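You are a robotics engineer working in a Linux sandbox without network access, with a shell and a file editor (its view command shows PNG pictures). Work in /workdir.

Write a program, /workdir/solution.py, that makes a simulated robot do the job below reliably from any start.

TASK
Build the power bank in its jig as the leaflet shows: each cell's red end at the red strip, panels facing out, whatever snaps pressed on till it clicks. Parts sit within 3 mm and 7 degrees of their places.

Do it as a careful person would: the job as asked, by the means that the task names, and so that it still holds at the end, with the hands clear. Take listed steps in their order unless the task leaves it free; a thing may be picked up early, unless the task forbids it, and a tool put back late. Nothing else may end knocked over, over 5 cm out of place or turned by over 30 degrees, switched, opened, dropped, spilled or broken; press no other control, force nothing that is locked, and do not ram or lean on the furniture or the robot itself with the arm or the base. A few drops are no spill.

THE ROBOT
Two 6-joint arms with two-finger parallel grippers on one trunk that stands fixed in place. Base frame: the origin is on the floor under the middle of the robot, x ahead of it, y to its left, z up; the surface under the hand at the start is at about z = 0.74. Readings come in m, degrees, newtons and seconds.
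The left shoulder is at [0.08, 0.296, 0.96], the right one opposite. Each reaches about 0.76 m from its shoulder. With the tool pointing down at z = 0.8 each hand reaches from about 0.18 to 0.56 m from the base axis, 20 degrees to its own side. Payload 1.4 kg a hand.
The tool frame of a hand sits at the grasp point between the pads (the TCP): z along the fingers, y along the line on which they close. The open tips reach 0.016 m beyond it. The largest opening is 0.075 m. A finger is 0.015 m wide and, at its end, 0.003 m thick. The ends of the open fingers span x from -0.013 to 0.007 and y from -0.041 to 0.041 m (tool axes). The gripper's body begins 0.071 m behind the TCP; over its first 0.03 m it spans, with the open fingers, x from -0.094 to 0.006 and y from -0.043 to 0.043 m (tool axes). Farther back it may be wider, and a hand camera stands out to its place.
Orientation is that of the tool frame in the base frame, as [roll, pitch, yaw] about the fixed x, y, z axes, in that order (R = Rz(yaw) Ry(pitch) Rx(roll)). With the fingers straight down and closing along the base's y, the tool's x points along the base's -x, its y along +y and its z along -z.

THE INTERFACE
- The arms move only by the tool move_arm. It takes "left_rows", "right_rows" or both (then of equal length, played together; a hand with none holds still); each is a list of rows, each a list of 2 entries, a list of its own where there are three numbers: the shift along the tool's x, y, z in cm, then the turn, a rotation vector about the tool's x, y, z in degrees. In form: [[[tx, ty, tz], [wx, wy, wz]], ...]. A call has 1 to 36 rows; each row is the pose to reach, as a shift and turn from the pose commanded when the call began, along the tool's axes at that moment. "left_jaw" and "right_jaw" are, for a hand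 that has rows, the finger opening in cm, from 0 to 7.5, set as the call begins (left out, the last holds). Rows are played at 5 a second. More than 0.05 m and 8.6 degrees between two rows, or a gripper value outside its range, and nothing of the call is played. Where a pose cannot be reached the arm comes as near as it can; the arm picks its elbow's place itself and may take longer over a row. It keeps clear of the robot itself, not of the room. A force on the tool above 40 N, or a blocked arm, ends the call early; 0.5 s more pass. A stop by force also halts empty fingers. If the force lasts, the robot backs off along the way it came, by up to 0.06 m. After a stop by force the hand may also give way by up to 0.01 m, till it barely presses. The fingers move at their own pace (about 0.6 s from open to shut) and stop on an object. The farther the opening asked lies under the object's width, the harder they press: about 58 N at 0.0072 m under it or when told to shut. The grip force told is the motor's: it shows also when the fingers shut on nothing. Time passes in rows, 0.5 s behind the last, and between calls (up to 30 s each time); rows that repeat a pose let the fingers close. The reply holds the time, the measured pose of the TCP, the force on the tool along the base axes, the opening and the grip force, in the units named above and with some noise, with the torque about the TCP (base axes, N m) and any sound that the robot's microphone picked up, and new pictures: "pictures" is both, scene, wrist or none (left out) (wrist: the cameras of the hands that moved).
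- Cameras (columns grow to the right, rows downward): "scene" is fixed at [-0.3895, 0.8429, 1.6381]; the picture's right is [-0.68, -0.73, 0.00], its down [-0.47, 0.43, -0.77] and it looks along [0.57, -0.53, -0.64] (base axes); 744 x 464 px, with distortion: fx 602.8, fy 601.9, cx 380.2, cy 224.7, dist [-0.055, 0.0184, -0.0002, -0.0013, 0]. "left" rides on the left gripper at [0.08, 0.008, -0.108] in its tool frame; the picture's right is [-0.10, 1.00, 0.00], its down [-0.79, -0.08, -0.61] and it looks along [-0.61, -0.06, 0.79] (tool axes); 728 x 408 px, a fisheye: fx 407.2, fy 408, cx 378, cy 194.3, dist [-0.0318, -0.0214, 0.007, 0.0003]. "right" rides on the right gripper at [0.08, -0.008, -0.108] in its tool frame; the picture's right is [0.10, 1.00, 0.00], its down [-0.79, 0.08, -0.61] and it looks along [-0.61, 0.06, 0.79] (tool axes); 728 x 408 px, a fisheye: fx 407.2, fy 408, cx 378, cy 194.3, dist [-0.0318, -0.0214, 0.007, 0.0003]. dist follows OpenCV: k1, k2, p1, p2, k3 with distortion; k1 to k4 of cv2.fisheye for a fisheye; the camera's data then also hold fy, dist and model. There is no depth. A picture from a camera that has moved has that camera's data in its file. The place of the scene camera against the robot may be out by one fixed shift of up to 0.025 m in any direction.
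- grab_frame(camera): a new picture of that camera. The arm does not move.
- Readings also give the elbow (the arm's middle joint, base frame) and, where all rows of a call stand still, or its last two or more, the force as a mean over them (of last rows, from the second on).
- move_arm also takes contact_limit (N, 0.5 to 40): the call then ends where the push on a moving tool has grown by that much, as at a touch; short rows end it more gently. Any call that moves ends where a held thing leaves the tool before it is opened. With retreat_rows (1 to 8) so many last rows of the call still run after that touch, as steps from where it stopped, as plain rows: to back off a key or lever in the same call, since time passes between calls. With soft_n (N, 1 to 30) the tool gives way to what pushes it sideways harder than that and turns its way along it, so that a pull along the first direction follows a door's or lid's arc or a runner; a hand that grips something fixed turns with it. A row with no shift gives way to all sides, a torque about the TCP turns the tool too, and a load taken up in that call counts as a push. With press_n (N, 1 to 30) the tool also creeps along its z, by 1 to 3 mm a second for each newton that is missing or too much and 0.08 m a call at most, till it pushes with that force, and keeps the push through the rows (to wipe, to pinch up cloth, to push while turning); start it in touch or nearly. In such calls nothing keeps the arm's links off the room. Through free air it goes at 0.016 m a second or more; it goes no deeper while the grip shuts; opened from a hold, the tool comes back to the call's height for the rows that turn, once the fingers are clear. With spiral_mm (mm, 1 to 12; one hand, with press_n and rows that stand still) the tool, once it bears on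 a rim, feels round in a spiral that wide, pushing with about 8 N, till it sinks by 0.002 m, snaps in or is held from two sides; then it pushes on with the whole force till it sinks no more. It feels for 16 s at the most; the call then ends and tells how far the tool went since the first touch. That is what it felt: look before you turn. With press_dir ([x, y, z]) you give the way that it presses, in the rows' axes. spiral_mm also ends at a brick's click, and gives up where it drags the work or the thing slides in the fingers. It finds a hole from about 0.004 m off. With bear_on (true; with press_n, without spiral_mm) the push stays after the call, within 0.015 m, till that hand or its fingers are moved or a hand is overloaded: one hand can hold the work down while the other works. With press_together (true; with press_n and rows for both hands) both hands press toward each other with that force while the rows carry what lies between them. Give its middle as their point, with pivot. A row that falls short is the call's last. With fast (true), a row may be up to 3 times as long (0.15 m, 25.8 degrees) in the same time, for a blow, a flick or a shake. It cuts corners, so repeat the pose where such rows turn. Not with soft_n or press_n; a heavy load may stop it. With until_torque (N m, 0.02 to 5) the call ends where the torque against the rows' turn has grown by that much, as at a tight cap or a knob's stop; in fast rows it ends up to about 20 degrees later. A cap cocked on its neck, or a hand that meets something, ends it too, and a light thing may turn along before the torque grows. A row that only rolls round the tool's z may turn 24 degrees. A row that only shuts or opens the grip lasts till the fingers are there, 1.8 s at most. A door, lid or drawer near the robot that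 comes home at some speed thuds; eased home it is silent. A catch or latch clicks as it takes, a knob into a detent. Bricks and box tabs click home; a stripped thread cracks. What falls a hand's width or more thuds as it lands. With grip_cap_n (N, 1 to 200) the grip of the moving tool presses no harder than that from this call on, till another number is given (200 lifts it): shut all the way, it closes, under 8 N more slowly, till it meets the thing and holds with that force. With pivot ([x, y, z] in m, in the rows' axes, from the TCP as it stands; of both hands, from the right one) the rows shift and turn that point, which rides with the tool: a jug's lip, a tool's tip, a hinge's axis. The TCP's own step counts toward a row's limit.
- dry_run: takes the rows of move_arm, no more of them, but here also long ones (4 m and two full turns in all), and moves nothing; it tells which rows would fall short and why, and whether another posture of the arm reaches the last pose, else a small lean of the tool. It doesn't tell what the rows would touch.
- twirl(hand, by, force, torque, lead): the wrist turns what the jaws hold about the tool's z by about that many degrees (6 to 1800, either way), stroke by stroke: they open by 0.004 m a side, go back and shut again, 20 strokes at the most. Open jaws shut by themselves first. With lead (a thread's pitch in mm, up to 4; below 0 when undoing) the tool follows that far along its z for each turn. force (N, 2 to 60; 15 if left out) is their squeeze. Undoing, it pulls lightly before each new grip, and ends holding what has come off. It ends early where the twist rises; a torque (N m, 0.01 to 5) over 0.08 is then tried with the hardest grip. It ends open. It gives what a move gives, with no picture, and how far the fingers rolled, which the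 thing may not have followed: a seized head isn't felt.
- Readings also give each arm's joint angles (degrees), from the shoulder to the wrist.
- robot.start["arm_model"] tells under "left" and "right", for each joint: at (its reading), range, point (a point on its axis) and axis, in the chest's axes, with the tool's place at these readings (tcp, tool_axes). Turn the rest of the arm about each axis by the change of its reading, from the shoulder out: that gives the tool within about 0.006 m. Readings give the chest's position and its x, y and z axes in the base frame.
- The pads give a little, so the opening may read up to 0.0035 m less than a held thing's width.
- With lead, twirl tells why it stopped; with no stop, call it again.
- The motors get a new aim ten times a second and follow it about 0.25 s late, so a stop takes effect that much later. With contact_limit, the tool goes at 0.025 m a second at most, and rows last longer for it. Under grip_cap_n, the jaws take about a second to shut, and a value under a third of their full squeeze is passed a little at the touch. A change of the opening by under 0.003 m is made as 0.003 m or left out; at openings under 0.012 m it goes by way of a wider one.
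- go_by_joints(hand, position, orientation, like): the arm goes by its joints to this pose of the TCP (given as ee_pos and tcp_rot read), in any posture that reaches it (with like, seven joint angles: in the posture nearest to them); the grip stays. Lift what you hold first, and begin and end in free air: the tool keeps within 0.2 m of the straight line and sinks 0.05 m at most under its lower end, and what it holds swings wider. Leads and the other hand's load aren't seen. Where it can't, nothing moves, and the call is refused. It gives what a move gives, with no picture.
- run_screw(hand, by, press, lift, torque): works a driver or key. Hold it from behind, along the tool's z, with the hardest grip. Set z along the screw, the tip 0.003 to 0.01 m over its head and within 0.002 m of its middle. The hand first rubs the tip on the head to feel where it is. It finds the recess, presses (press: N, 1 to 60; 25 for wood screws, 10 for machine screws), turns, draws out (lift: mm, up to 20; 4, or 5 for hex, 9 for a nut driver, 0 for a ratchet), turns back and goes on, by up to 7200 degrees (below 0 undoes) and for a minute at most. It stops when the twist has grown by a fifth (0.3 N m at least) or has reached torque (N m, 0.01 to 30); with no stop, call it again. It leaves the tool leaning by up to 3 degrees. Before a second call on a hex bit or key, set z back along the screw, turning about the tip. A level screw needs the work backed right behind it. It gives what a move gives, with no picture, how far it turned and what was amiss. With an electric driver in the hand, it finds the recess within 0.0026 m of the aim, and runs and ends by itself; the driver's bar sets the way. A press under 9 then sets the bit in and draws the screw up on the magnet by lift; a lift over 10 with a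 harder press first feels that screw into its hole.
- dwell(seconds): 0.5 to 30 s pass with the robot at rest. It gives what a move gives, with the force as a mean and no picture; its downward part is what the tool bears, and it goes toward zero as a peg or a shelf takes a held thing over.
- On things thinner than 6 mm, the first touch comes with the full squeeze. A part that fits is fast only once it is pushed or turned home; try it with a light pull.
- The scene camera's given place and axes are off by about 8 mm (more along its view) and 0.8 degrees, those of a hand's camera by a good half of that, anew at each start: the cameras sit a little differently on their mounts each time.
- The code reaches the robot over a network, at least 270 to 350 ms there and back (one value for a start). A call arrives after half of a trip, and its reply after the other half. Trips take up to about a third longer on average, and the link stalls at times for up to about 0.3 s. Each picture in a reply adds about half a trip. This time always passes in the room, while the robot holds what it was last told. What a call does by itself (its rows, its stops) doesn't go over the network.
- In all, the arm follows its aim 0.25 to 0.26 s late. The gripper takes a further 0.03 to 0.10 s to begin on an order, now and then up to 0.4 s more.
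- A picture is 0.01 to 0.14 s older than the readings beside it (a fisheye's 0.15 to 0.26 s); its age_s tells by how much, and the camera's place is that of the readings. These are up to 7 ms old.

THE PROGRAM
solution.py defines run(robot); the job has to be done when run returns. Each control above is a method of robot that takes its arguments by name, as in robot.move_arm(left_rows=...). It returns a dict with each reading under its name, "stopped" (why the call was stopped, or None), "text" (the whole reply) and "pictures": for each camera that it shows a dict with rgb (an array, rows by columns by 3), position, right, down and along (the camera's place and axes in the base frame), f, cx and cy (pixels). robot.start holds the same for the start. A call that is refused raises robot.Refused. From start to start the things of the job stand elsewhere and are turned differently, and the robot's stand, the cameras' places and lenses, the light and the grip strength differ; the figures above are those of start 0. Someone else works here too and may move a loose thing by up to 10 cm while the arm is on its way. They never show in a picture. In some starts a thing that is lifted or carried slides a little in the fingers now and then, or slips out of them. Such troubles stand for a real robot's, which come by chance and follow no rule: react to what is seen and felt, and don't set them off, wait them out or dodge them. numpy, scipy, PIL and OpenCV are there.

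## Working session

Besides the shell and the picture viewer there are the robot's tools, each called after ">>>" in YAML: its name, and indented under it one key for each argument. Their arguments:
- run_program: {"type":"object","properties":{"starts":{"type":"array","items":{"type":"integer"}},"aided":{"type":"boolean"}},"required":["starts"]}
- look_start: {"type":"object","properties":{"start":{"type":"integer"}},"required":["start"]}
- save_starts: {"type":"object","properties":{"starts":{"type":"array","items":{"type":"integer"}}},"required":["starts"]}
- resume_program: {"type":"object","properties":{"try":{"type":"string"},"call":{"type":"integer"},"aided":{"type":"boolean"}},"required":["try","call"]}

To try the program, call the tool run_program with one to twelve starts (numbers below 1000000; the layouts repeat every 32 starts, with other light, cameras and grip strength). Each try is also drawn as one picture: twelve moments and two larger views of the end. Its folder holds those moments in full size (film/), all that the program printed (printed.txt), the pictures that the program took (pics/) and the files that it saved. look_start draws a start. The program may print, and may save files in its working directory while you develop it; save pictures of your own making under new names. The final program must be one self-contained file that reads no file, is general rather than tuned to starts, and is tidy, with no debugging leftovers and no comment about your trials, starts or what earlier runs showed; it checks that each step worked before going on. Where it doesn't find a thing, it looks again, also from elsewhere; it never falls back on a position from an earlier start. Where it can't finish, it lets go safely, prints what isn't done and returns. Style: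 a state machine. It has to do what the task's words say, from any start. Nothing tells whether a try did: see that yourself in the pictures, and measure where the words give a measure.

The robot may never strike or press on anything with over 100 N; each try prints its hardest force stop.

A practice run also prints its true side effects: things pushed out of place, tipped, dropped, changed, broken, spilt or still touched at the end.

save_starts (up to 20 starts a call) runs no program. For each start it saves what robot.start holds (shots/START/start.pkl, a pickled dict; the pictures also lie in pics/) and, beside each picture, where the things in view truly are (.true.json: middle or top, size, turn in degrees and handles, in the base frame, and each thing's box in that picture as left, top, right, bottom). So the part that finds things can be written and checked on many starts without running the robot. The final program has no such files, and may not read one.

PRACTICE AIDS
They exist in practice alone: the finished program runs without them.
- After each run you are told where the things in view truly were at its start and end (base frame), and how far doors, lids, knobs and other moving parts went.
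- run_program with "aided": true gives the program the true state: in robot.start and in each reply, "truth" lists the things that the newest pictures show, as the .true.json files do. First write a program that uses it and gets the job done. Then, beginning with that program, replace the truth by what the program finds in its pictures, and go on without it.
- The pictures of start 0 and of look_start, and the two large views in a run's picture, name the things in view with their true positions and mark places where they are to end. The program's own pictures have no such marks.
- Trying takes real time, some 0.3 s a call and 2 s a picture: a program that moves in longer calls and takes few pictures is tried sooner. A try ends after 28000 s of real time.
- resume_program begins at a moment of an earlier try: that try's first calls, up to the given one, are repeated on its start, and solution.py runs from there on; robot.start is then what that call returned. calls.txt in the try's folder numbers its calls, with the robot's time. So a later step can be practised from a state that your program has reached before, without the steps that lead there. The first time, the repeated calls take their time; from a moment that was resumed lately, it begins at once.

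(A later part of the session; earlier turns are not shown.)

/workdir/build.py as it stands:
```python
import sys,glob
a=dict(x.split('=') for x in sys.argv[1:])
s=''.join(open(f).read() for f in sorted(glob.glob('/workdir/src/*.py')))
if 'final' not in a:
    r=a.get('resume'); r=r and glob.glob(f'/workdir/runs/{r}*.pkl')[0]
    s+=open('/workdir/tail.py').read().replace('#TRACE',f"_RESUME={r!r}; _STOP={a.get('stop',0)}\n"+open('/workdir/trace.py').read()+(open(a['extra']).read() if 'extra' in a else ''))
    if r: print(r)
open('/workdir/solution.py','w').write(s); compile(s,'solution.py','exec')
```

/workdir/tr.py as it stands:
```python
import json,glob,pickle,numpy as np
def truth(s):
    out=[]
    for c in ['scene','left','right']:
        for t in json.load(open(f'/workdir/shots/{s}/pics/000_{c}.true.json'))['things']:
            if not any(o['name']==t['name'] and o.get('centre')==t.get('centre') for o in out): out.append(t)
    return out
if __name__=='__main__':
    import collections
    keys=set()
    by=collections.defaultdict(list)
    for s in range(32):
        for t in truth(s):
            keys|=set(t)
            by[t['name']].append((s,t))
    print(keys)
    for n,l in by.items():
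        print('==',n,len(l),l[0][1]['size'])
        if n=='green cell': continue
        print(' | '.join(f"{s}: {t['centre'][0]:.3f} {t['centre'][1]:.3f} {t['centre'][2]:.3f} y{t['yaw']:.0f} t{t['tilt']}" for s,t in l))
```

```bash
cd /workdir && cat src/g_parts.py src/i_scene.py
```

```text
# ---------------------------------------------------------------- the parts, their seats and the ways to hold them

PAD_OUTLINE = np.array([(6.8, 16), (-5, 16), (-17, 2), (-26, -11)]) * MM
PAD = 11 * MM * Z
PAD_POINTS = np.array([(x, 0, z) for x in (-5, 0, 5) for z in (2, 9, 15)]) * MM
HALF_TURN = turn(Z, np.pi)
EITHER_WAY = (np.eye(4), HALF_TURN)


class Grasps:
    """Poses of the tool in a part's frame, each with the width that it grips and a cost."""

    def __init__(self):
        self.poses, self.widths, self.costs = np.zeros((0, 4, 4)), np.zeros(0), np.zeros(0)

    def add(self, T, width, cost):
        self.poses, self.widths = np.vstack([self.poses, [T]]), np.r_[self.widths, width * MM]
        self.costs = np.r_[self.costs, cost]

    def from_above(self, across, width, spots, down=-Z):
        """Grasps that close along `across`, at several leans. A spot (x, y, z, cost) is where the fingertips reach."""
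        for y in (across, -across):
            for pitch in range(-35, 43, 7):
                R = np.column_stack([np.cross(y, down), y, down]) @ rot(-Y * pitch * DEG)
                corners = PAD_OUTLINE[:, :1] * R[:, 0] + PAD_OUTLINE[:, 1:] * R[:, 2]
                pad = R @ PAD
                pad += down * ((corners @ down).max() - pad @ down)
                for *spot, cost in spots:
                    self.add(pose(R, np.array(spot) * MM - pad), width, cost + (pitch / 30) ** 2)
        return self

    def all_round(self, width, depths):
        """Grasps that close along y and come from any side. A depth (mm, cost) is how far the tips pass the middle."""
        for side in np.eye(4), HALF_TURN:
            for angle in np.arange(0, 360, 7.5) * DEG:
                for depth, cost in depths:
                    self.add(turn(Y, angle) @ side @ shift(-MM, 0, depth * MM - TIP), width, cost + np.sin(2 * angle) ** 2 / 2)
        return self


@dataclass
class Guides:
    """How a part goes into its seat; heights are over the seat, all in millimetres."""

    entry: float                # where it meets the highest rim
    ledge: float                # where it hangs when it misses
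    sink: float                 # by how much it has to drop from where it first landed to count as in
    low: float                  # under which it is in, wherever it first landed
    home: float                 # where it is let go
    stroke: tuple = (0, 0)      # how far it is rubbed to and fro
    edging: tuple = (0,)        # through which offsets it is edged meanwhile, square to the strokes
    snap: str = ""              # "held" or "tapped": whether it is first pressed on before or after it is let go

    def __post_init__(self):
        for name in "entry", "ledge", "sink", "low", "home", "stroke", "edging":
            setattr(self, name, np.array(getattr(self, name)) * MM)

    def zigzag(self):
        """The offsets at which the part is set down and at which its strokes end."""
        across = np.interp(np.arange(0, len(self.edging) - 1, 0.1), np.arange(len(self.edging)), self.edging)
        sides = np.r_[0, (-1) ** np.arange(len(across) - 1)]
        return np.outer(across, self.stroke == 0) + np.outer(sides, self.stroke)


@dataclass(eq=False)
class Kind:
    """What the parts of one kind have in common."""

    name: str
    shape: Shape
    hues: list                  # the colours to look for
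    grasps: Grasps
    seats: list                 # in the housing (mm)
    guides: Guides
    rests: tuple = (np.eye(4),)  # the turns in which it may lie; the first is upright
    twins: tuple = (np.eye(4),)  # the turns that leave it as it was
    flips: tuple = ()           # the turns that leave its outline as it was, but not its marks
    guises: tuple = ()          # the ways of lying that look much alike from one side
    axle: np.ndarray = None     # about which it is round
    roll: int = 25              # how far the hand may lean sideways when it takes the part
    play: float = 14 * MM       # how much wider than the part the fingers best open
    levels: float = 10 * DEG    # up to which tilt it is taken to lie flat
    stands: bool = True         # whether it can be put down upright on the table

    def __post_init__(self):
        self.seats = [shift(*np.array(seat) * MM) for seat in self.seats]
        self.size = self.shape.bounds[1] - self.shape.bounds[0]
        self.foot = self.shape.bounds[0] * Z
        self.area = 0.25 * self.size.min() * self.size.max()
        self.ends = np.outer(BOTH, self.size / 2 * (X if self.size[0] >= self.size[1] else Y))

    def likelihood(self, T):
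        """A part is likeliest to stand upright, and least likely to lie upside down."""
        return 0.9 + 0.1 * T[2, 2] if len(self.rests) > 1 else 1.0

    def half_height(self, T):
        return -(self.shape.points @ T[2, :3]).min()

    def stances(self, T):
        """The poses that look like T and suit the grasps: a round part may be spun about its axle."""
        if self.axle is None:
            return [T]
        spins = T @ np.array([turn(self.axle, angle) for angle in np.arange(0, 360, 3) * DEG])
        if abs(T[2, :3] @ self.axle) > 0.9:
            return spins[:60:6]
        return [spins[(spins[:, 2, :3] @ np.roll(self.axle, 1)).argmax()]]


def quarter_turns(axis, quarters=(1, 2, 3)):
    return [np.eye(4)] + [turn(axis, q * np.pi / 2) for q in quarters]


def strip_kind(name, colour, hue, side):
    grasps = Grasps().from_above(Y, 3.3, [(x, 0, 0.6, (x / 45) ** 2) for x in np.arange(-55, 56, 11)])
    guides = Guides(11, 8.6, 3.7, 3.6, 3, (3.5, 0), np.array([-3.5, 3, -8]) * side)
    return Kind(name, strip_shape(colour), [hue], grasps, [(BAY, 34.8 * side, 17.6)], guides,
                quarter_turns(X, [1]), EITHER_WAY, roll=40, stands=False)


def panel_kind(name, shape, hue, end):
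    grasps = Grasps().from_above(X, 3.6, [(0, y, 1.5, (y / 15) ** 2) for y in np.arange(-14, 15, 7)])
    guides = Guides(10.8, 10.7, 6.5, 4.4, 2, (0, 2.8), np.array([0, -2.5, 2]) * end)
    return Kind(name, shape, [hue], grasps, [(103.4 * end, 0, 21.1)], guides,
                quarter_turns(Y, [1, 3]), flips=[HALF_TURN], roll=40, stands=False)


def cell_kind():
    grasps = Grasps().from_above(X, 18, [(0, y, -4, (y / 20) ** 2) for y in np.arange(-18, 19, 6)])
    grasps.from_above(Y, 65, [(0, 0, -3, 3)])
    guides = Guides(17.3, 14.5, 7, 10, 4.5, (0, 2.5), (0, 1), "tapped")
    return Kind("cell", cell_shape(), ["green"], grasps, [(x, 0, 18) for x in BAYS], guides, flips=[HALF_TURN], axle=Y, levels=0)


def board_kind():
    grasps = Grasps().from_above(Y, 33.4, [(x, 0, -0.8, ((x - 9) / 6) ** 2) for x in (7, 9, 11)])
    grasps.from_above(Y, 48, [(x, 0, -6, 1.5 + (x / 10) ** 2) for x in (-6, 0, 6)])
    return Kind("circuit board", board_shape(), ["green"], grasps, [(80, 0, 18)], Guides(4.3, 4.3, 3.3, 0.6, 0, (0, 3), (2.5, -2.5, 3)),
                quarter_turns(Y, [2]), flips=[HALF_TURN], play=9 * MM)


def display_kind():
    grasps = Grasps().all_round(27, [(3.5, 0), (1, 0.4)])
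    grasps.from_above(X, 14, [(0, y, -3, 0.3 + (y / 8) ** 2) for y in (-5, 0, 5)])
    return Kind("display", display_shape(), ["blue", "pale"], grasps, [(71, 0, 24.3)],
                Guides(0, 0, 0, 0, 0, snap="held"), quarter_turns(Y, [1, 3, 2]), EITHER_WAY, quarter_turns(Y, [1, 3, 2])[1:])


def bar_kind():
    spots = [(x, 0, z, (x / 40) ** 2 + cost) for x in np.arange(-60, 61, 10) for z, cost in ((-1.9, 0), (-1.2, 0.3))]
    return Kind("bar", bar_shape(), ["yellow"], Grasps().from_above(Y, 12, spots), [(BAY, 16 * s, 30.2) for s in BOTH],
                Guides(3.8, 3.8, 1.2, -2.5, 1.5, (3.5, 0), (4, -2.5, 3), "tapped"), twins=EITHER_WAY, roll=40)


def lid_kind():
    grasps = Grasps().from_above(Y, 14.5, [(x, 0, 6.3, (x / 22) ** 2) for x in np.arange(-30, 31, 10)])
    return Kind("lid", lid_shape(), ["blue"], grasps, [(0, 0, LID_SEAT)], Guides(13.5, 5, 4.5, 3.5, 1.5, (3, 0), (0, 2.5, -2.5), "held"),
                flips=[HALF_TURN], roll=55)


def button_kind():
    grasps = Grasps().all_round(14.7, [(2.5, 0.6), (0.5, 1.2), (-1.5, 2)])
    grasps.from_above(Y, 14.7, [(0, 0, -3.7, 0), (0, 0, -2.5, 0.3)])
    for down in X, -X:
        grasps.from_above(Y, 14.7, [(5 * down[0], 0, z, 0.3 + (z / 4) ** 2) for z in (0, 2, 3.5)], down)
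    guides = Guides(5.4, 5.4, 2, 1.5, 1.5, (0, 3), (4.5, -2.5, 3), "tapped")
    spins = [turn(Z, angle * DEG) for angle in range(0, 360, 20)]
    return Kind("button", button_shape(), ["red"], grasps, [(-78.2, 0, 43.1)], guides, quarter_turns(Y, [3, 2]), spins,
                [turn(Y, np.pi)], [np.eye(4)] + [spin @ turn(Y, np.pi / 2) for spin in spins[:9]], Z)


def kinds_in_order():
    """The kinds of parts by name, in the order of the leaflet."""
    kinds = [strip_kind("red strip", RED, "red", 1), strip_kind("black strip", BLACK, "black", -1), cell_kind(), board_kind(),
             display_kind(), panel_kind("lamp panel", lamp_panel_shape(), "pale", -1),
             panel_kind("port panel", port_panel_shape(), "orange", 1), bar_kind(), lid_kind(), button_kind()]
    return {kind.name: kind for kind in kinds}


class Body:
    """A thing in the room; a part also has its kind and, once built in, its seat."""

    def __init__(self, shape, T, kind=None, cov=None):
        self.shape, self.pose, self.kind, self.cov = shape, T, kind, cov
        self.seat, self.anchor, self.shunned = None, None, []

    def pin(self, arm, q):
        """Notes from where the pose was taken, so that it follows what is learnt about that arm."""
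        self.anchor = arm, q, inv(arm.pose_at(q)) @ self.pose

    def constrain(self, rows, wanted, doubt):
        """Moves the pose in its likeliest way so that rows @ (small motion) comes to what is wanted."""
        gain = self.cov @ rows.T @ np.linalg.inv(rows @ self.cov @ rows.T + doubt ** 2 * np.eye(len(rows)))
        self.pose, self.cov = self.pose @ from_twist(gain @ wanted), self.cov - gain @ rows @ self.cov

    @property
    def place(self):
        return self.pose[:3, 3]

    @property
    def top(self):
        return np.r_[self.place[:2], apply(self.pose, self.shape.points)[:, 2].max()]

    def distance(self, points):
        return self.shape.distance(apply(inv(self.pose), points))


CELL_TRAY_HOLDS = [("red strip", 0, 0, 17), ("black strip", 0, -46, 17)]
PART_TRAY_HOLDS = [("bar", 5, 75, 18.3), ("bar", 5, 123, 18.3), ("port panel", -65, 0, 20.3), ("circuit board", 0, 0, 20.7),
                   ("lamp panel", -115, 0, 20.3)]
FAIR, GOOD = 0.38, 0.45     # matches that do for a part where it is expected, and for a new find


class Scene:
    """What is known to be on the table."""

    def __init__(self, arms):
        self.survey = Survey(arms)
        self.housing, self.jig, self.leaflet = None, Body(jig_shape(), None), None
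        self.trays, self.holders, self.parts, self.merged = [], [], [], []
        self.tray_kinds = [(cell_tray_shape(), CELL_TRAY_HOLDS), (part_tray_shape(), PART_TRAY_HOLDS)]

    def bodies(self, but=None):
        fixed = [self.housing, self.jig] if self.housing else []
        return [body for body in fixed + self.trays + self.parts if body is not but]

    def around(self, view, body):
        """The other bodies that may cover or back this one in a picture, with their poses in the camera."""
        reach, to_camera = norm(body.shape.bounds[1] - body.shape.bounds[0]) / 2 + 0.04, inv(view.camera)
        return [(other.shape, to_camera @ other.pose) for other in self.bodies(body)
                if other.pose is not None and other.distance(body.place) < reach]

    def taken(self, view, also=()):
        """The pixels that known parts and the housing account for."""
        mask = np.zeros(view.hidden.shape, bool)
        for body in [self.housing, *self.parts, *also]:
            if body.seat is None:
                mask |= hull_mask(view, body.shape, inv(view.camera) @ body.pose, 2.5 * MM)
        return mask

    def gaps(self, points):
        """How high each point is over the table or a tray."""
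        under = points * [1, 1, 0] + (TABLE_Z + 4 * MM) * Z
        return points[..., 2] - TABLE_Z - 8 * MM * sum(tray.distance(under) < -1.5 * MM for tray in self.trays)

    def loose(self, kind):
        return [part for part in self.parts if part.kind is kind and part.seat is None]

    def missing(self, kind):
        return len(kind.seats) - sum(part.kind is kind for part in self.parts + self.merged)

    def holder(self, part):
        """The pose of the tray's holder in which a part stands, if any."""
        for kind, tray, at in self.holders:
            offset = apply(inv(tray.pose @ at), part.place)
            if kind is part.kind and norm(offset[:2]) < 14 * MM and part.pose[2, 2] > 0.93:
                return tray.pose @ at

    def sight(self, view, fixture, least=0.0):
        """Finds a fixed thing in a picture and learns from it; gives its pose if it shows well."""
        prior, cov = self.survey.prior(view, fixture)
        if prior[2, 3] < 0.05 or norm(prior[:3, 3]) > 0.58:
            return None
        fit = fit_shape(view, fixture.shape, prior, cov, view.up, self.around(view, fixture))
        if fit.count < 80 or fit.score < max(least, 0.2 + 22 / fit.count) or fit.cost > 40:
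            return None
        self.survey.learn(view, fixture, fit)
        self.refresh()
        return view.camera @ fit.T

    def sight_fixtures(self, view):
        for fixture in self.survey.fixtures:
            near = fixture.distance(view.arm.pose_at(view.q)[:3, 3]) < 0.15
            if near and self.sight(view, fixture, 0.4) is None and fixture in self.trays:
                self.follow(view, fixture)

    def follow(self, view, tray):
        """Finds a tray again if it has been pushed."""
        prior = inv(view.camera) @ tray.pose
        fit = fit_shape(view, tray.shape, prior, spread([15, 15, 2], [0.6, 0.6, 4]), view.up, self.around(view, tray))
        if fit.count > 250 and fit.score > 0.5 and norm((fit.T - prior)[:3, 3]) > 6 * MM:
            self.survey.forget(tray)
            self.survey.learn(view, tray, fit)
            self.refresh()

    def merge(self, part):
        """Makes a part that has snapped on one body with the housing; the lid covers all that is in it."""
        lid = part.kind.name == "lid"
        if part in self.parts and (lid or part.kind.guides.snap == "tapped"):
            shape = part.shape.joined(gloom_shape()) if part.kind.name == "cell" else part.shape
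            self.housing.shape = closed_shape() if lid else self.housing.shape.joined(shape, part.seat[:3, 3])
            self.merged += [other for other in self.parts if other is part or lid and other.seat is not None]
            self.parts = [other for other in self.parts if other not in self.merged]

    def refresh(self):
        """Keeps all things where the survey now puts them."""
        self.jig.pose = self.housing.pose
        for part in self.parts + self.merged:
            if part.seat is not None:
                part.pose = self.housing.pose @ part.seat
            elif part.anchor:
                arm, q, held = part.anchor
                part.pose = arm.pose_at(q) @ held
        for arm in self.survey.arms:
            if arm.holding:
                arm.holding.pose = arm.held

    def adopt(self, fixture, views, fits):
        """Takes a fixed thing into the survey, from fits (merit, view, fit) and then from the other pictures."""
        fits = sorted(fits, key=lambda entry: -entry[0])
        fixture.pose, used = fits[0][1].camera @ fits[0][2].T, []
        self.survey.add(fixture)
        for merit, view, fit in fits:
            if merit > 0.7 * fits[0][0] and view not in used and self.survey.surprise(view, fixture, fit) < 30:
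                self.survey.learn(view, fixture, fit)
                self.refresh()
                used.append(view)
        for _ in range(2):
            for view in sorted(views, key=lambda view: off_centre(view, fixture.place)):
                if view not in used and self.sight(view, fixture, 0.47) is not None:
                    used.append(view)

    def find_housing(self, views):
        shape, fits = housing_shape(), []
        for view in views:
            nothing = np.zeros(view.hidden.shape, bool)
            for points in stains(view, "pale", nothing, TABLE_Z + 15 * MM, 0.003, 0.04):
                placing = inv(view.camera) @ best_placing(view, shape, "pale", np.eye(4), TABLE_Z, points, nothing)
                for prior in placing, placing @ HALF_TURN:
                    cov = spread([9, 6, 5], [3, 3, 4]) + along_ray(prior, 25)
                    fit = fit_shape(view, shape, prior, cov, view.up, [(self.jig.shape, prior)])
                    fits.append((fit.merit * min(1, fit.count / 400), view, fit))
        if any(merit > 0.45 for merit, _, _ in fits):
            self.housing = Body(shape, None)
            self.adopt(self.housing, views, fits)

    def find_leaflet(self, views):
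        """The leaflet's stand is the large pale thing behind the housing; all behind its foot is kept clear of."""
        frame, feet = self.housing.pose, []
        for view in views:
            pale = (hue_map(view) == HUES.index("pale")) & (view.hidden == 0) & ~self.taken(view)
            pale = cv2.morphologyEx(pale.astype(np.uint8), cv2.MORPH_OPEN, np.ones((3, 25), np.uint8))
            x, y, _ = apply(inv(frame), on_level(view, np.argwhere(pale)[:, ::-1], TABLE_Z)).T
            behind = np.sort(y[(abs(x) < 0.25) & (0.12 < y) & (y < 0.4)])
            if len(behind) > 500:
                feet.append(behind[100])
        if feet:
            lean = shift(y=np.median(feet) - 10 * MM) @ turn(X, -10 * DEG)
            self.leaflet = Body(Shape([(-330, 330, 0, 300, -10, 300, WHITE)], step=50), frame @ lean)

    def find_tray(self, views, shape, holders):
        """Looks for a tray under the parts that stand in its holders: (kind, x, y) in millimetres."""
        fits = []
        for kind, x, y in holders:
            for part in self.loose(kind):
                view = min(views, key=lambda view: off_centre(view, part.place))
                for twin in kind.twins:
                    level = pose(rot(Z * heading(part.pose @ twin)), (*part.place[:2], TABLE_Z))
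                    tray = Body(shape, level @ shift(-x * MM, -y * MM))
                    cov = carried(spread([3, 3, 5], 2), shift(x * MM, y * MM))
                    fit = fit_shape(view, shape, inv(view.camera) @ tray.pose, cov, view.up, self.around(view, tray), 1)
                    fits.append((fit.merit * min(1, fit.count / 200), view, fit))
        best = max(fits, key=lambda entry: entry[0], default=(0,))
        if best[0] > 0.3:
            self.trays.append(Body(shape, None))
            self.adopt(self.trays[-1], views, [best])
            return self.trays[-1]

    def examine(self, view, part, mm=1.0):
        """Fits a loose part to a picture. Gives how well it matched, and how much the picture has to say."""
        prior, others = inv(view.camera) @ part.pose, self.around(view, part)
        if prior[2, 3] < 0.05 or norm(prior[:3, 3]) > 0.65:
            return 0.0, 0.0
        shown = likeness(view, part.shape, prior, others)[1]
        if shown < 0.35:
            return 0.0, 0.0
        fit = fit_shape(view, part.shape, prior, part.cov + view.arm_doubt(prior, mm, 0.3 * mm), view.up, others)
        match = np.sqrt(max(fit.merit, 0) * likeness(view, part.shape, fit.T, others)[0])
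        match *= part.kind.likelihood(view.camera @ fit.T) + 0.5 * hollowness(view, part.shape, fit.T)
        if match > FAIR:
            part.pose = view.camera @ fit.T
            part.cov = 4 * fit.cov + spread(0.4, 0.6) + along_ray(fit.T, 15 * norm(fit.T[:3, 3]))
            part.pin(view.arm, view.q)
        return match, shown * min(1, 0.25 / norm(prior[:3, 3])) ** 2

    def reexamine(self, view, part):
        """Whether a picture shows the part about where it was, lying in any way; brings its pose up to date."""
        rivals = [Body(part.shape, part.pose, part.kind, part.cov + spread(6, 8))]
        match = self.examine(view, part, 2)[0]
        if match < 0.75 and not (self.holder(part) is not None and match > GOOD):
            self.parts.remove(part)
            taken = self.taken(view)
            rivals += [Body(part.shape, shift(*part.place) @ guise, part.kind, spread(3, 10)) for guise in part.kind.guises]
            rivals = [(rival, self.examine(view, rival)[0]) for rival in rivals]
            rivals += [self.candidate(view, part.kind, hue, points, taken) for hue, points in self.patches(view, part.kind, taken)
                       if np.abs(points - part.place).max(1).min() < 15 * MM]
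            rival, rival_match = max(rivals, key=lambda entry: entry[1])
            if rival_match > max(match + 0.06, GOOD) and rival.distance(part.place) < 25 * MM:
                part.pose, part.cov, part.anchor, match = rival.pose, rival.cov, rival.anchor, rival_match
                self.ground(part)
                self.examine(view, part)
            self.parts.append(part)
        if match > FAIR:
            self.orient([view], part)
            self.ground(part)
            self.parts = [other for other in self.parts if other is part or other.seat is not None or other.distance(part.place) > 0]
        return match > FAIR

    def rise(self, part):
        """How much higher than its pose a part likeliest lies; None where it clearly rests on another thing."""
        lifts, lean = np.arange(-15, 30) * MM, part.pose[:3, :3] @ part.cov[:3, :3] @ part.pose[2, :3]
        points = apply(part.pose, part.shape.points[::2]) + np.outer(lifts, lean / lean[2])[:, None]
        gaps = self.gaps(points).min(1)
        best = np.argmin((gaps / (1.2 * MM)).clip(None, 3) ** 2 + lifts ** 2 / lean[2])
        return lifts[best] - gaps[best] if gaps[best] < 3.6 * MM else None

    def ground(self, part):
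        """Lays a part on its holder, the tray or the table."""
        holder, up = self.holder(part), part.pose[2, :3]
        flat = max((rest[2, :3] for rest in part.kind.rests), key=lambda axis: axis @ up)
        if holder is not None or angle_between(flat, up) < part.kind.levels:
            part.constrain(np.c_[np.zeros((3, 3)), skew(up)], flat - up, 0.2 * DEG)
        rise = self.rise(part) if holder is None else holder[2, 3] - part.place[2]
        if rise is not None:
            part.constrain(np.r_[part.pose[2, :3], np.zeros(3)][None], [rise], 1.0 * MM)
        if holder is not None and len(part.kind.twins) == 1 and part.pose[:3, 0] @ holder[:3, 0] < 0:
            part.pose, part.cov = part.pose @ HALF_TURN, carried(part.cov, HALF_TURN)
        part.pin(*part.anchor[:2])

    def patches(self, view, kind, taken):
        """The patches of colour that may belong to a part of that kind."""
        return [(hue, points) for hue in kind.hues
                for points in stains(view, hue, taken, TABLE_Z + 12 * MM, kind.area, 60 * kind.area)]

    def candidate(self, view, kind, hue, points, taken):
        """The pose of a part of that kind that best explains a patch of colour."""
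        best, best_match = None, 0.0
        for rest in kind.rests:
            height = TABLE_Z + 6 * MM + kind.half_height(rest)
            part = Body(kind.shape, best_placing(view, kind.shape, hue, rest, height, points, taken), kind)
            part.cov = carried(spread(2, 5 if kind.axle is None else [12, 12, 4]), inv(rest)) + along_ray(inv(view.camera) @ part.pose, 9)
            match = self.examine(view, part)[0]
            if match > best_match:
                best, best_match = part, match
        return best, best_match

    def orient(self, views, part):
        """Turns a part into another pose of the same outline, if the pictures show its marks that way."""
        seen = [(view, inv(view.camera) @ part.pose) for view in views]
        votes = [sum(contest(view, part.shape, T, T @ flip) for view, T in seen) for flip in part.kind.flips]
        if min(votes, default=0) < -0.25:
            flip = part.kind.flips[np.argmin([vote - part.kind.likelihood(part.pose @ flip)
                                              for vote, flip in zip(votes, part.kind.flips)])]
            part.pose, part.cov = part.pose @ flip, carried(part.cov, inv(flip))
            part.pin(*part.anchor[:2])

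    def confirm(self, views, part):
        """Fits a part to the pictures that should show it best; gives how well they bear it out."""
        nearest = sorted(views, key=lambda view: -off_centre(view, part.place))[-4:]
        looks = np.array([self.examine(view, part, 2.5) for view in nearest[-1:] + nearest])[1:]
        self.orient([view for view, (match, _) in zip(nearest, looks) if match > GOOD], part)
        return looks[:, 0] @ looks[:, 1] / (looks[:, 1].sum() + 0.02)

    def find(self, views, kind, guesses=()):
        """Adds the parts of a kind that are not known yet, as far as the pictures show them."""
        found = [Body(kind.shape, T, kind, spread(2, 1.5)) for T in guesses]
        merits, tried = [self.confirm(views, part) for part in found], set()
        for view in views * 2:
            if sum(merit > 0.55 for merit in merits) >= self.missing(kind) + (not guesses):
                break
            taken = self.taken(view, [part for part, merit in zip(found, merits) if merit > GOOD])
            for hue, points in self.patches(view, kind, taken):
                mark = (view, tuple(points.mean(0).round(2)))
                if mark in tried or self.leaflet and self.leaflet.distance(np.median(points, 0)) < 0:
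                    continue
                tried.add(mark)
                part, match = self.candidate(view, kind, hue, points, taken)
                if match > GOOD:
                    found.append(part)
                    merits.append(self.confirm(views, part))
        for merit, part in sorted(zip(merits, found), key=lambda entry: -entry[0]):
            apart = all(other.distance(part.place) > 0 for other in self.parts)
            if merit > GOOD and apart and self.missing(kind):
                self.parts.append(part)

    def take_stock(self, views, kinds):
        """Finds the parts that are still missing, and the trays that some of them come in."""
        for name in "lid", "bar", "cell", "red strip", "black strip", "port panel":
            if self.missing(kinds[name]):
                self.find(views, kinds[name])
        for shape, holders in self.tray_kinds[:]:
            tray = self.find_tray(views, shape, [(kinds[name], x, y) for name, x, y, _ in holders])
            if tray:
                self.tray_kinds.remove((shape, holders))
                for name, *place in holders:
                    self.holders.append((kinds[name], tray, shift(*np.array(place) * MM)))
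                    if self.missing(kinds[name]):
                        self.find(views, kinds[name], [tray.pose @ self.holders[-1][2]])
        for kind in kinds.values():
            if self.missing(kind):
                self.find(views, kind)
        for part in self.parts:
            if part.seat is None:
                self.ground(part)


def off_centre(view, point):
    """Smaller for the pictures that show a point nearer and more in their middle."""
    seen = apply(inv(view.camera), point)
    return norm(seen) * (1 + angle_between(seen, np.array([0, -0.15, 1]))) + (not view.shows(view.project(seen), 30))
```

```bash
cd /workdir && python3 build.py && cat tbut.py tplan.py | head -120; (time timeout 500 python3 tbut.py 021 026) 2>&1 | tail -40
```

```text
from tinsp import *
for run,n,l,m,t in cases('button',sys.argv[1:]):
    if run=='021_start21': continue
    j=state(run,n,'take'); v=view_of(j,run,n); p=j.part; p.shape=p.kind.shape; out=[]; t0=time.time()
    for rest,yaws in ((np.eye(4),[0]),(turn(Y,np.pi),[0]),(turn(Y,np.pi/2),range(0,360,30))):
        for y in yaws:
            T=pose(rot(Z*y*DEG),p.place)@rest
            b=Body(p.shape,T,p.kind,carried(spread(2,[3,3,12]),inv(rest))+along_ray(inv(v.camera)@T,5))
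            j.scene.parts=[q for q in j.scene.parts if q is not p]
            out.append(j.scene.examine(v,b)[0])
    print(run,re.search(r' t\d+',l)[0],V(out[:2],2),'|',V(out[2:],2),f'{time.time()-t0:.1f}s')
from off import *
from off import _TN
from tr import truth
ST=pickle.load(open('shots/0/start.pkl','rb'))
K=kinds_in_order()
KN={0:(.42,.09),1:(.47,.09),2:(.47,.04),6:(.52,.04),9:(.52,.04),13:(.47,-.01),16:(.42,-.01),17:(.47,-.01),20:(.52,.09),24:(.42,.09),25:(.42,-.01),30:(.42,.09)}
def hguess(s):
    if s in KN: return KN[s]
    T=truth(s); g=lambda n:[t['centre'] for t in T if t['name']==n][0]
    r,b,l=g('red contact strip'),g('green circuit board'),g('power bank lid')
    x=min(np.median([r[0]-.11,b[0]+.005,l[0]-.115]),l[0]-.095); y=np.median([r[1]-.31,b[1]+.31,l[1]])
    return min((.42,.47,.52),key=lambda v:abs(v-x)),min((-.01,.04,.09),key=lambda v:abs(v-y))
def tpose(t,k):
    T=pose(rot(Z*t['yaw']*DEG),t['centre'])
    if k in('display','button') and t['tilt']>60: T=T@turn(Y,np.pi/2)
    return T
def scene(s):
    arms=[Arm(h,ST) for h in SIDE]; S=Scene(arms); S.housing=Body(housing_shape(),pose(rot(-Z*np.pi/2),(*hguess(s),.74))); S.refresh()
    for t in truth(s):
        for k in K:
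            if _TN[k]==t['name']: S.parts.append(Body(K[k].shape,tpose(t,k),K[k])); S.parts[-1].t=t
    for k,sh in (('red strip',cell_tray_shape()),('circuit board',part_tray_shape())):
        g=S.loose(K[k])
        if g:
            T=g[0].pose.copy(); T[2,3]=.74
            if k=='red strip':
                b=S.loose(K['black strip'])
                if b and apply(inv(T),b[0].place)[1]>0: T=T@HALF_TURN
            S.trays.append(Body(sh,T))
    return S
if __name__=='__main__':
  for s in map(int,sys.argv[1:]):
    S=scene(s); o=[]; t0=time.time()
    for k,kind in K.items():
        l=[]
        for seat in kind.seats:
            pls=[Planner(S,p,seat) for p in S.loose(kind)]
            if not pls: l.append('?'); continue
            cs=[pl.direct(pl.part.pose,pl.arms) for pl in pls]
            if cheapest(cs).cost>DETOUR+1: cs=[pl.plan(pl.part.pose,pl.arms) for pl in pls]
            c=cheapest(cs); p=pls[cs.index(c)].part
            if np.isfinite(c.cost):
                roll=abs(np.arcsin(c.pick[2,1]))/DEG
                l.append(f'{c.arm.hand[0]}{c.cost:.0f}'+('' if c.final else 'D')+(f'r{roll:.0f}' if roll>1 else ''))
            else: l.append(f'XXX({p.place[0]:.2f},{p.place[1]:.2f})')
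            p.seat=seat; S.refresh(); S.merge(p)
        o.append(k[:3]+' '+','.join(l))
    print(s,hguess(s),' '.join(o),f'{time.time()-t0:.0f}s',flush=True)
021_start10  t0 0.63 0.41 | 0.32 0.37 0.39 0.46 0.53 0.52 0.37 0.39 0.37 0.37 0.45 0.44 0.7s
021_start11  t0 0.74 0.48 | 0.42 0.41 0.48 0.49 0.50 0.40 0.49 0.48 0.51 0.53 0.42 0.39 1.0s
021_start11  t0 0.73 0.47 | 0.43 0.41 0.50 0.50 0.52 0.47 0.49 0.49 0.54 0.55 0.45 0.42 0.5s
021_start12  t0 0.66 0.42 | 0.41 0.41 0.50 0.52 0.50 0.40 0.41 0.32 0.35 0.44 0.43 0.33 0.5s
021_start14  t0 0.64 0.41 | 0.37 0.38 0.41 0.36 0.32 0.38 0.33 0.35 0.37 0.28 0.33 0.36 0.7s
021_start17  t0 0.46 0.30 | 0.29 0.28 0.22 0.31 0.31 0.29 0.29 0.29 0.26 0.36 0.37 0.33 0.7s
021_start19  t0 0.73 0.47 | 0.33 0.41 0.42 0.40 0.36 0.38 0.39 0.43 0.47 0.44 0.36 0.37 0.5s
021_start5  t0 0.76 0.49 | 0.55 0.54 0.42 0.42 0.41 0.56 0.60 0.59 0.43 0.42 0.39 0.51 0.6s
026_start1  t0 0.76 0.48 | 0.36 0.41 0.42 0.42 0.48 0.42 0.38 0.35 0.36 0.36 0.37 0.36 0.6s
026_start2  t90 0.56 0.36 | 0.63 0.34 0.40 0.29 0.41 0.58 0.58 0.41 0.45 0.25 0.35 0.63 0.9s
026_start20  t0 0.67 0.43 | 0.43 0.42 0.43 0.41 0.46 0.53 0.52 0.48 0.48 0.47 0.53 0.44 0.8s
026_start3  t0 0.73 0.47 | 0.33 0.39 0.38 0.42 0.45 0.41 0.33 0.40 0.35 0.38 0.38 0.36 0.8s
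026_start5  t0 0.75 0.48 | 0.39 0.36 0.44 0.53 0.57 0.57 0.40 0.44 0.36 0.45 0.49 0.48 1.0s
026_start8  t0 0.67 0.43 | 0.31 0.38 0.37 0.31 0.36 0.34 0.34 0.38 0.38 0.35 0.35 0.35 0.8s
026_start9  t0 0.66 0.42 | 0.42 0.40 0.40 0.41 0.42 0.48 0.50 0.47 0.42 0.39 0.38 0.40 0.8s

real	0m17.860s
user	0m28.460s
sys	0m0.436s
```

```bash
cd /workdir && export OMP_NUM_THREADS=1 OPENBLAS_NUM_THREADS=1; (timeout 550 python3 tplan.py $(seq 0 15) > /tmp/p0.txt 2>&1 &  timeout 550 python3 tplan.py $(seq 16 31) > /tmp/p1.txt 2>&1; wait); cat /tmp/p0.txt /tmp/p1.txt; cat tfind.py; ls ex; cat ex/rep.py; cat trace.py
```

```text
0 (0.42, 0.09) red l1r10 bla l0 cel l1,l1,l1,l1,l1,l4D cir r0 dis r1 lam l0 por r0 bar r1,r1 lid l1r10 but r2 12s
1 (0.47, 0.09) red l1r5 bla l0 cel l1,l1,l1,l2r5,l2r5,l4D cir r1 dis r1 lam l0r10 por r1 bar r1,r2 lid l1r15 but l1 9s
2 (0.47, 0.04) red l1r5 bla l0 cel l1,l1r5,l2,l4D,l4D,l4D cir r0 dis r1 lam l4r20 por r0 bar r1,r2r10 lid l2r20 but r12Dr20 13s
3 (0.42, -0.01) red l1 bla l0 cel l1,l1,l1,l1,l1r5,l4D cir r0 dis r0 lam r1 por r0 bar r0,r0 lid r2r20 but r1 11s
4 (0.42, 0.04) red l0 bla l0 cel l1,l1,l1,l1,l4D,l4Dr5 cir r0 dis r2 lam l1r10 por r0 bar r0,r0 lid l1r20 but r1 13s
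5 (0.47, 0.09) red l1 bla l0 cel l1,l1,l1,l1,l1r5,l4D cir r1 dis r1 lam l3r20 por r1 bar r1,r2r5 lid l1r10 but r3 9s
6 (0.52, 0.04) red l2r15 bla l1r5 cel l1,l1,l1,l4D,l5Dr5,l5D cir r1 dis r1 lam l4r20 por r1 bar r2r5,r5r15 lid l11r50 but r3r10 16s
7 (0.52, 0.09) red l3r25 bla l2r15 cel l1,l1,l1,l4D,l4D,l4D cir r2 dis l1 lam l1r10 por r1 bar r3,r4Dr5 lid l2r20 but XXX(0.77,-0.23) 19s
8 (0.47, 0.09) red l1r5 bla l1 cel l1,l1,l1,l1,l2r15,l4D cir r1 dis r1 lam l1r10 por r1 bar r1r5,r3r10 lid l1r10 but l1 12s
9 (0.52, 0.04) red l5r35 bla l3r25 cel l1,l1,l1,l1r5,l2r10,l4D cir r1 dis r1 lam l1r15 por r1 bar r2,r4 lid l7Dr20 but r3 12s
10 (0.52, -0.01) red l3r20 bla l1r10 cel l1,l1,l1,l2,r2,l4D cir r0 dis r1 lam r3 por r0 bar r1r5,r3r15 lid r6Dr15 but r2 15s
11 (0.52, 0.09) red l2r20 bla l1r10 cel l1,l1,l1,l1,l1r5,r2 cir r2 dis l1 lam l1r10 por r1 bar r3,r4Dr5 lid l2r25 but r6D 16s
12 (0.52, 0.09) red l1r10 bla l1 cel l1,l1,l1,l1,l1,l4D cir r2 dis r1 lam l1r10 por r1 bar r3r5,r5Dr10 lid l1r15 but l2 14s
13 (0.47, -0.01) red l2r15 bla l1r5 cel l1,l1,l1,l4D,l4D,l4D cir r0 dis r1 lam l1r15 por r0 bar r0,r1 lid l2r20 but r3 15s
14 (0.47, 0.09) red l1r5 bla l0 cel l1,l1,l1,l1,l4D,l5Dr5 cir r1 dis r2 lam l1r15 por r1 bar r1,r2 lid l1r15 but l1 11s
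15 (0.52, 0.09) red l1r15 bla l1r5 cel l1,l1,l1,l1r10,l4D,l4D cir r2 dis r3 lam l4r25 por r1 bar r3,r4Dr10 lid l2r20 but l1 15s
16 (0.42, -0.01) red l1r5 bla l2 cel l1,l1,l1,l1,l1r5,l4D cir r0 dis r9Dr10 lam r1 por r0 bar r0,r0 lid r2r20 but r1 12s
17 (0.47, -0.01) red l1r5 bla l0 cel l1,l1,l1r5,l1,r4r10,l4D cir r0 dis r0 lam r1 por r0 bar r0,r1r10 lid r5Dr15 but r1 13s
18 (0.42, -0.01) red l1 bla l0 cel l1,l1,l4r5,l4D,l4D,l5Dr5 cir r0 dis r1 lam r1 por r0 bar r0,r0 lid l1r10 but r1 20s
19 (0.47, -0.01) red l2r10 bla l1 cel l1,l1,l1,l1,l4D,l4D cir r0 dis r0 lam r1 por r0 bar r0,r1r5 lid r2r15 but l1 13s
20 (0.52, 0.09) red l1r15 bla l1r5 cel l1,l1,l1,l1,l3r5,l4D cir r2 dis r1 lam l2r10 por r1 bar r3r5,r5Dr15 lid l4r30 but r4D 12s
21 (0.52, 0.04) red l2r15 bla l1r10 cel l1,l4r10,l4D,l4D,l4D,l6Dr5 cir r1 dis r2r5 lam l2r10 por r1 bar r2,r4r5 lid l11r50 but l1 22s
22 (0.47, -0.01) red l2r10 bla l0 cel l1,l1,l1,l1,l4r10,l4D cir r0 dis r2 lam r1 por r0 bar r0,r1 lid r2r20 but r1 12s
23 (0.52, -0.01) red l2r15 bla l1r5 cel l1,l1,l4D,l5D,l5D,l4Dr5 cir r0 dis r1 lam l2r20 por r0 bar r1,r2 lid r4r20 but r3 19s
24 (0.42, 0.09) red l0 bla l0 cel l1,l1,l1,l1r5,l1,r1 cir r0 dis l0 lam l1r5 por r0 bar r1,r1 lid l1r15 but l0 11s
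25 (0.42, -0.01) red l1 bla l0 cel l1,l1,l1,l1r5,l4D,l4D cir r0 dis r1 lam r1 por r0 bar r0,r0 lid r2r20 but r1 15s
26 (0.52, 0.09) red l2r15 bla l1r10 cel l1,l1,l1,l1r5,l2r10,l2r5 cir r2 dis l4r10 lam l1r5 por r1 bar r3,r4Dr5 lid l3r25 but l1 11s
27 (0.47, -0.01) red l1r5 bla l0 cel l1,l1,l1,l4D,l4D,l4Dr5 cir r0 dis r0 lam r1 por r0 bar r0,r1r5 lid r2r20 but r1 18s
28 (0.42, 0.09) red l0 bla l0 cel l1,l1,l1,l4D,l4Dr5,l4Dr5 cir r0 dis r0 lam l0 por r0 bar r1,r1 lid l1r15 but l2 17s
29 (0.42, -0.01) red l1r5 bla l0 cel l1,l1,l1,l1,r1,l4D cir r0 dis r0 lam r1 por r0 bar r0,r0 lid r1r15 but l1 15s
30 (0.42, 0.09) red l0 bla l0 cel l1,l1,l1,l1,l2,l4D cir r0 dis r5D lam l0r5 por r0 bar r1,r1 lid l1r15 but r2 16s
31 (0.52, 0.04) red l2r15 bla l1r5 cel l1,l4D,l4D,l4D,l5Dr5,l6Dr5 cir r1 dis r3 lam l2r10 por r1 bar r2,r4 lid l3r25 but r3 22s
from off import *
import dev
def one(run):
    j=state(run,0,'overview') if glob.glob(f'runs/{run}/st/0000_overview.pkl') else None
    arms,Vs,tr=dev.ovviews(run)
    for v in Vs: v.__class__=View
    for a in arms.values(): a.__class__=Arm
    S=Scene(list(arms.values())); K=kinds_in_order(); t0=time.time()
    S.find_housing(Vs); S.find_leaflet(Vs); S.take_stock(Vs,K); out=[]
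    for p in S.parts:
        d=min([(norm(p.place-x['centre']),x['yaw']) for x in tr if x['name']==_TN[p.kind.name]] or [(9,0)])
        flip='F' if p.kind.name in('lid','port panel','circuit board','lamp panel') and abs(wrap(heading(p.pose)-d[1]*DEG))>.5 else ''
        out.append(f"{p.kind.name[:4]}{d[0]*1e3:.0f}{flip}")
    print(run,f'{time.time()-t0:.0f}s',' '.join(out),'MISSING',[k.name for k in K.values() if S.missing(k)],flush=True)
from off import _TN
if __name__=='__main__':
    for r in sys.argv[1:]: one(dev.OV[int(r)])
base.py
body.py
e1.py
e2.py
e3.py
e4.py
e5.py
e6.py
f1.py
f2.py
f3.py
f4.py
late.py
lib.py
rep.py
rub1.py
rub2.py
sp1.py
# repeat insertion with artificial errors; only some steps
_ONLY=[0,1,8,10,11,12,14,15]
def _setup(job):
    job.steps=[s for i,s in enumerate(job.steps) if i in _ONLY]; job.step=job.steps[0]
_ins=Job.insert; _rng=np.random.default_rng(1)
def insert(j):
    if not getattr(j.step,'tested',0):
        j.step.tested=1; F=j.frame
        for k in range(1):
            e=_rng.normal(size=2)*1.3; j.frame=F@shift(*e*MM)
            j.rub_in(); j.rig.look(j.arm); _say('TRUE e',_v(e),_true(j.part).split('(')[0])
            j.frame=F
            m=j.landing()[0]; j.rig.relax(j.arm)
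            j.rig.play(j.arm,j.rig.line(j.arm,j.tool_at((*m[:2],j.kind.guides.entry+12*MM,0)),4*MM))
        return j.bring
    return _ins(j)
Job.insert=insert
MOST_SETBACKS=2
def _report(job,name,nxt,dt):
    c=job.carry; nx=nxt and nxt.__name__
    if name=='overview': _say('overview',_v(job.scene.housing.place*1e3),'trays',len(job.scene.trays),'missing',[k.name for k in job.kinds.values() if job.scene.missing(k)],f'{dt:.0f}s')
    elif name in('plan','inspect') and nx in('inspect','take'):
        G=job.part.kind.grasps.poses[c.index]
        _say(name.upper() if name=='plan' else name,job.part.kind.name.replace(' ','_'),c.arm.hand,f'c{c.cost:.1f}','final' if c.final else 'DETOUR',f'r{round(np.arcsin(c.pick[2,1])/DEG)} p{round(np.arcsin(-c.pick[2,0])/DEG)}','at',_v(G[:3,3]*1e3,0),'open',_v(c.opening*1e3),_true(job.part) if name=='inspect' else f"t={_Dev.last['t']:.0f}",f'{dt:.0f}s')
    elif (name,nx) in (('check','choose'),('release','choose'),('tap','choose')): _say('END',name,job.kind.name.replace(' ','_'),'done' if job.step.done else 'open',f"t={_Dev.last['t']:.0f}")
    elif (name,nx) not in (('take','bring'),('take','put_down'),('put_down','plan'),('bring','insert'),('insert','release'),('release','check'),('choose','plan'),('choose','tap'),('choose','finish'),('finish','report'),('report',None)):
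        _say('** %s -> %s'%(name,nx),'setbacks',job.step.setbacks,_true(job.part) if job.part else '')
_wrap(Rig,'settle',lambda s,r,arm,T,*a,**k:_say('  settle',_v(r*1e3),'bias',_v(arm.bias*1e3)))
_wrap(Rig,'grip',lambda s,r,arm,jaw:_say('  grip',_v(jaw*1e3),'->',_v(arm.opening*1e3),'F',_Dev.last[arm.hand+'_gripper_force']))
_wrap(Rig,'press',lambda s,r,arm,point,n:_say('  press',s.snaps>n,arm.hand,f'p{round(np.arcsin(-arm.pose[2,0])/DEG)}'))
_wrap(Job,'touch_down',lambda j,r,o,*a:_say('  hop',_v(o[:2]*1e3),'->',_v(r*_U[:4]),'ends',_v(j.landing()[1]*1e3),'F',_Dev.last[j.arm.hand+'_contact_force']))
_wrap(Job,'slide',lambda j,r,o,p=(0,0):_say('  rub',_v(o[:2]*1e3),_v(p),'->',_v(r[0]*_U[:4]),'ends',_v(r[1]*1e3),'F',_Dev.last[j.arm.hand+'_contact_force']))
_wrap(Job,'rub_in',lambda j,r:_say('  rubbed',r))
_ex=Scene.examine
def _examine(s,view,part,mm=1.0):
    T=part.pose; r=_ex(s,view,part,mm); j=_Dev.job; by=_sys._getframe(1).f_code.co_name
    if by in('reexamine','in_seat'): _say('  '+by,_v(r,2),'d',_v(to_twist(inv(T)@part.pose)*_U),_true(part) if by=='in_seat' else '')
    return r
Scene.examine=_examine
_fs=fit_shape
def fit_shape(picture,shape,prior,cov,*a,**k):
    f=_fs(picture,shape,prior,cov,*a,**k); j=_Dev.job
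    if j and j.carry and _sys._getframe(1).f_code.co_name in('gauge','sight'):
        _say('    fit','housing' if shape is j.scene.housing.shape else 'part' if j.part and shape is j.part.shape else 'tray',f'{f.score:.2f} n{f.count} d',_v(to_twist(inv(prior)@f.T)*_U))
    return f
_wrap(Job,'measure',lambda j,r,view:_say('  measure',r,_v(to_twist(inv(j.frame@j.goal)@j.arm.held)*_U),_true(j.part)))
_g=Job.gauge
def _gauge(j,view):
    g=view.arm.grasp; _g(j,view); _say('   gauge d',_v(to_twist(g@inv(view.arm.grasp))*_U),_true(j.part) if _sys._getframe(1).f_code.co_name=='take' else '')
Job.gauge=_gauge
_hi=Halted.__init__
def _halted(s,*a): _hi(s,*a); _say('** HALTED',str(a[0])[:150])
Halted.__init__=_halted
_ch=Job.choose
def choose(j):
    r=_ch(j)
    return j.finish if _STOP and j.steps.index(j.step)>=_STOP else r
Job.choose=choose
for _n in 'overview choose plan draw_near search inspect take put_down put_aside bring insert release tap check recover give_up finish report'.split(): _state(_n)
def _setup(job): pass
```

```bash
cd /workdir && cat tail.py | head -80; cat > ex/s1.py <<'E'
_ONLY=[2,3,8,9,14,15]
def _setup(job):
    job.steps=[s for i,s in enumerate(job.steps) if i in _ONLY]; job.step=job.steps[0]
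MOST_SETBACKS=5
E
python3 build.py extra=ex/s1.py
```

```text
# ================= development shim
import pickle as _pk, time as _time, os as _os, io as _io, sys as _sys
np.set_printoptions(precision=3, suppress=True, linewidth=170)
_U=np.r_[[1e3]*3,[1/DEG]*3]
_KNOWN=('ee_pos','tcp_rot','contact_force','ft_torque','width','gripper_force','joint angles','elbow','mean force','chest','joints allow','stops so far')
_TN={'lid':'power bank lid','bar':'yellow cell bar','cell':'green cell','red strip':'red contact strip','black strip':'black contact strip','port panel':'orange port panel','circuit board':'green circuit board','lamp panel':'white lamp panel','display':'charge display','button':'red lamp button'}
class _Dev:
    n=0; log=None; lines=[]; truth=[]; job=None; last=None
def _say(*a):
    _Dev.lines.append(f'[{_Dev.n}] '+' '.join(map(str,a)))
    with open('trace.txt','a') as f: f.write(_Dev.lines[-1]+'\n')
def _v(x,d=1): return ' '.join(f'{v:.{d}f}' for v in np.ravel(x))
class _Robot:
    def __init__(s,robot): s._r=robot; s.start=robot.start; s.Refused=robot.Refused; _Dev.log=[]
    def __getattr__(s,name):
        def f(**k):
            r=getattr(s._r,name)(**k); _Dev.n+=1; _Dev.last=r; r['wall']=_time.time()
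            _Dev.log.append((name,k,{**r,'pictures':{c:{a:b for a,b in p.items() if a!='rgb'} for c,p in (r.get('pictures') or {}).items()}}))
            if r.get('truth'): _Dev.truth=r['truth']
            x=[l for l in r['text'].split('\n') if not l.startswith('t:') and not any(w in l.split(':')[0] for w in _KNOWN) and 'picture' not in l and l.strip()]
            if x: _say('   !!',' / '.join(x)[:300])
            return r
        return f
class _P(_pk.Pickler):
    def persistent_id(s,o):
        if isinstance(o,_Robot): return ('robot',)
        if isinstance(o,Kind): return ('kind',o.name)
        if isinstance(o,type) and globals().get(o.__name__) is o and o.__module__==Job.__module__: return ('cls',o.__name__)
        if isinstance(o,View) and not any(o is g[0] for g in getattr(_Dev.job,'glances',[])): return ('none',)
    def reducer_override(s,o):
        if type(o).__module__==Job.__module__ and not isinstance(o,type) and not callable(o): return (_os.path.basename.__call__ and __import__('copyreg').__newobj__ and __import__('copyreg')._reconstructor,(type(o),object,None),o.__dict__)
        return NotImplemented
class _UP(_pk.Unpickler):
    def persistent_load(s,p):
        return s.robot if p[0]=='robot' else s.kinds[p[1]] if p[0]=='kind' else globals()[p[1]] if p[0]=='cls' else None
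def _dump(job,state):
    _os.makedirs('st',exist_ok=True)
    with open(f'st/{_Dev.n:04d}_{state}.pkl','wb') as f: _P(f).dump(job)
def _load(path,robot=None):
    u=_UP(open(path,'rb')); u.robot=robot; u.kinds=kinds_in_order(); return u.load()
def _true(part):
    c=[t for t in _Dev.truth if t['name']==_TN[part.kind.name]]
    if not c: return ''
    t=min(c,key=lambda t:norm(part.place-t['centre']))
    return f"true {_v(np.array(t['centre'])*1e3,0)} y{t['yaw']:.0f} t{t['tilt']} (est {_v(part.place*1e3)})"
def _wrap(cls,name,after):
    old=getattr(cls,name,None)
    if old is None: return
    def new(self,*a,**k):
        r=old(self,*a,**k); after(self,r,*a,**k); return r
    new.__name__=name; setattr(cls,name,new)
def _state(name):
    old=getattr(Job,name)
    def new(self):
        _dump(self,name); t=_time.process_time(); r=old(self); _report(self,name,r,_time.process_time()-t); return r
    new.__name__=name; setattr(Job,name,new)
#TRACE
def run(robot):
    rb=_Robot(robot)
    try:
        if _RESUME:
            job=_load(_RESUME,rb); _Dev.n=int(_os.path.basename(_RESUME)[:4]); state=getattr(job,_os.path.basename(_RESUME)[5:-4])
        else:
            job=Job(rb); state=job.overview
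        _Dev.job=job; _setup(job); job.run(state)
    finally:
        _pk.dump(_Dev.log,open('log.pkl','wb'))
```

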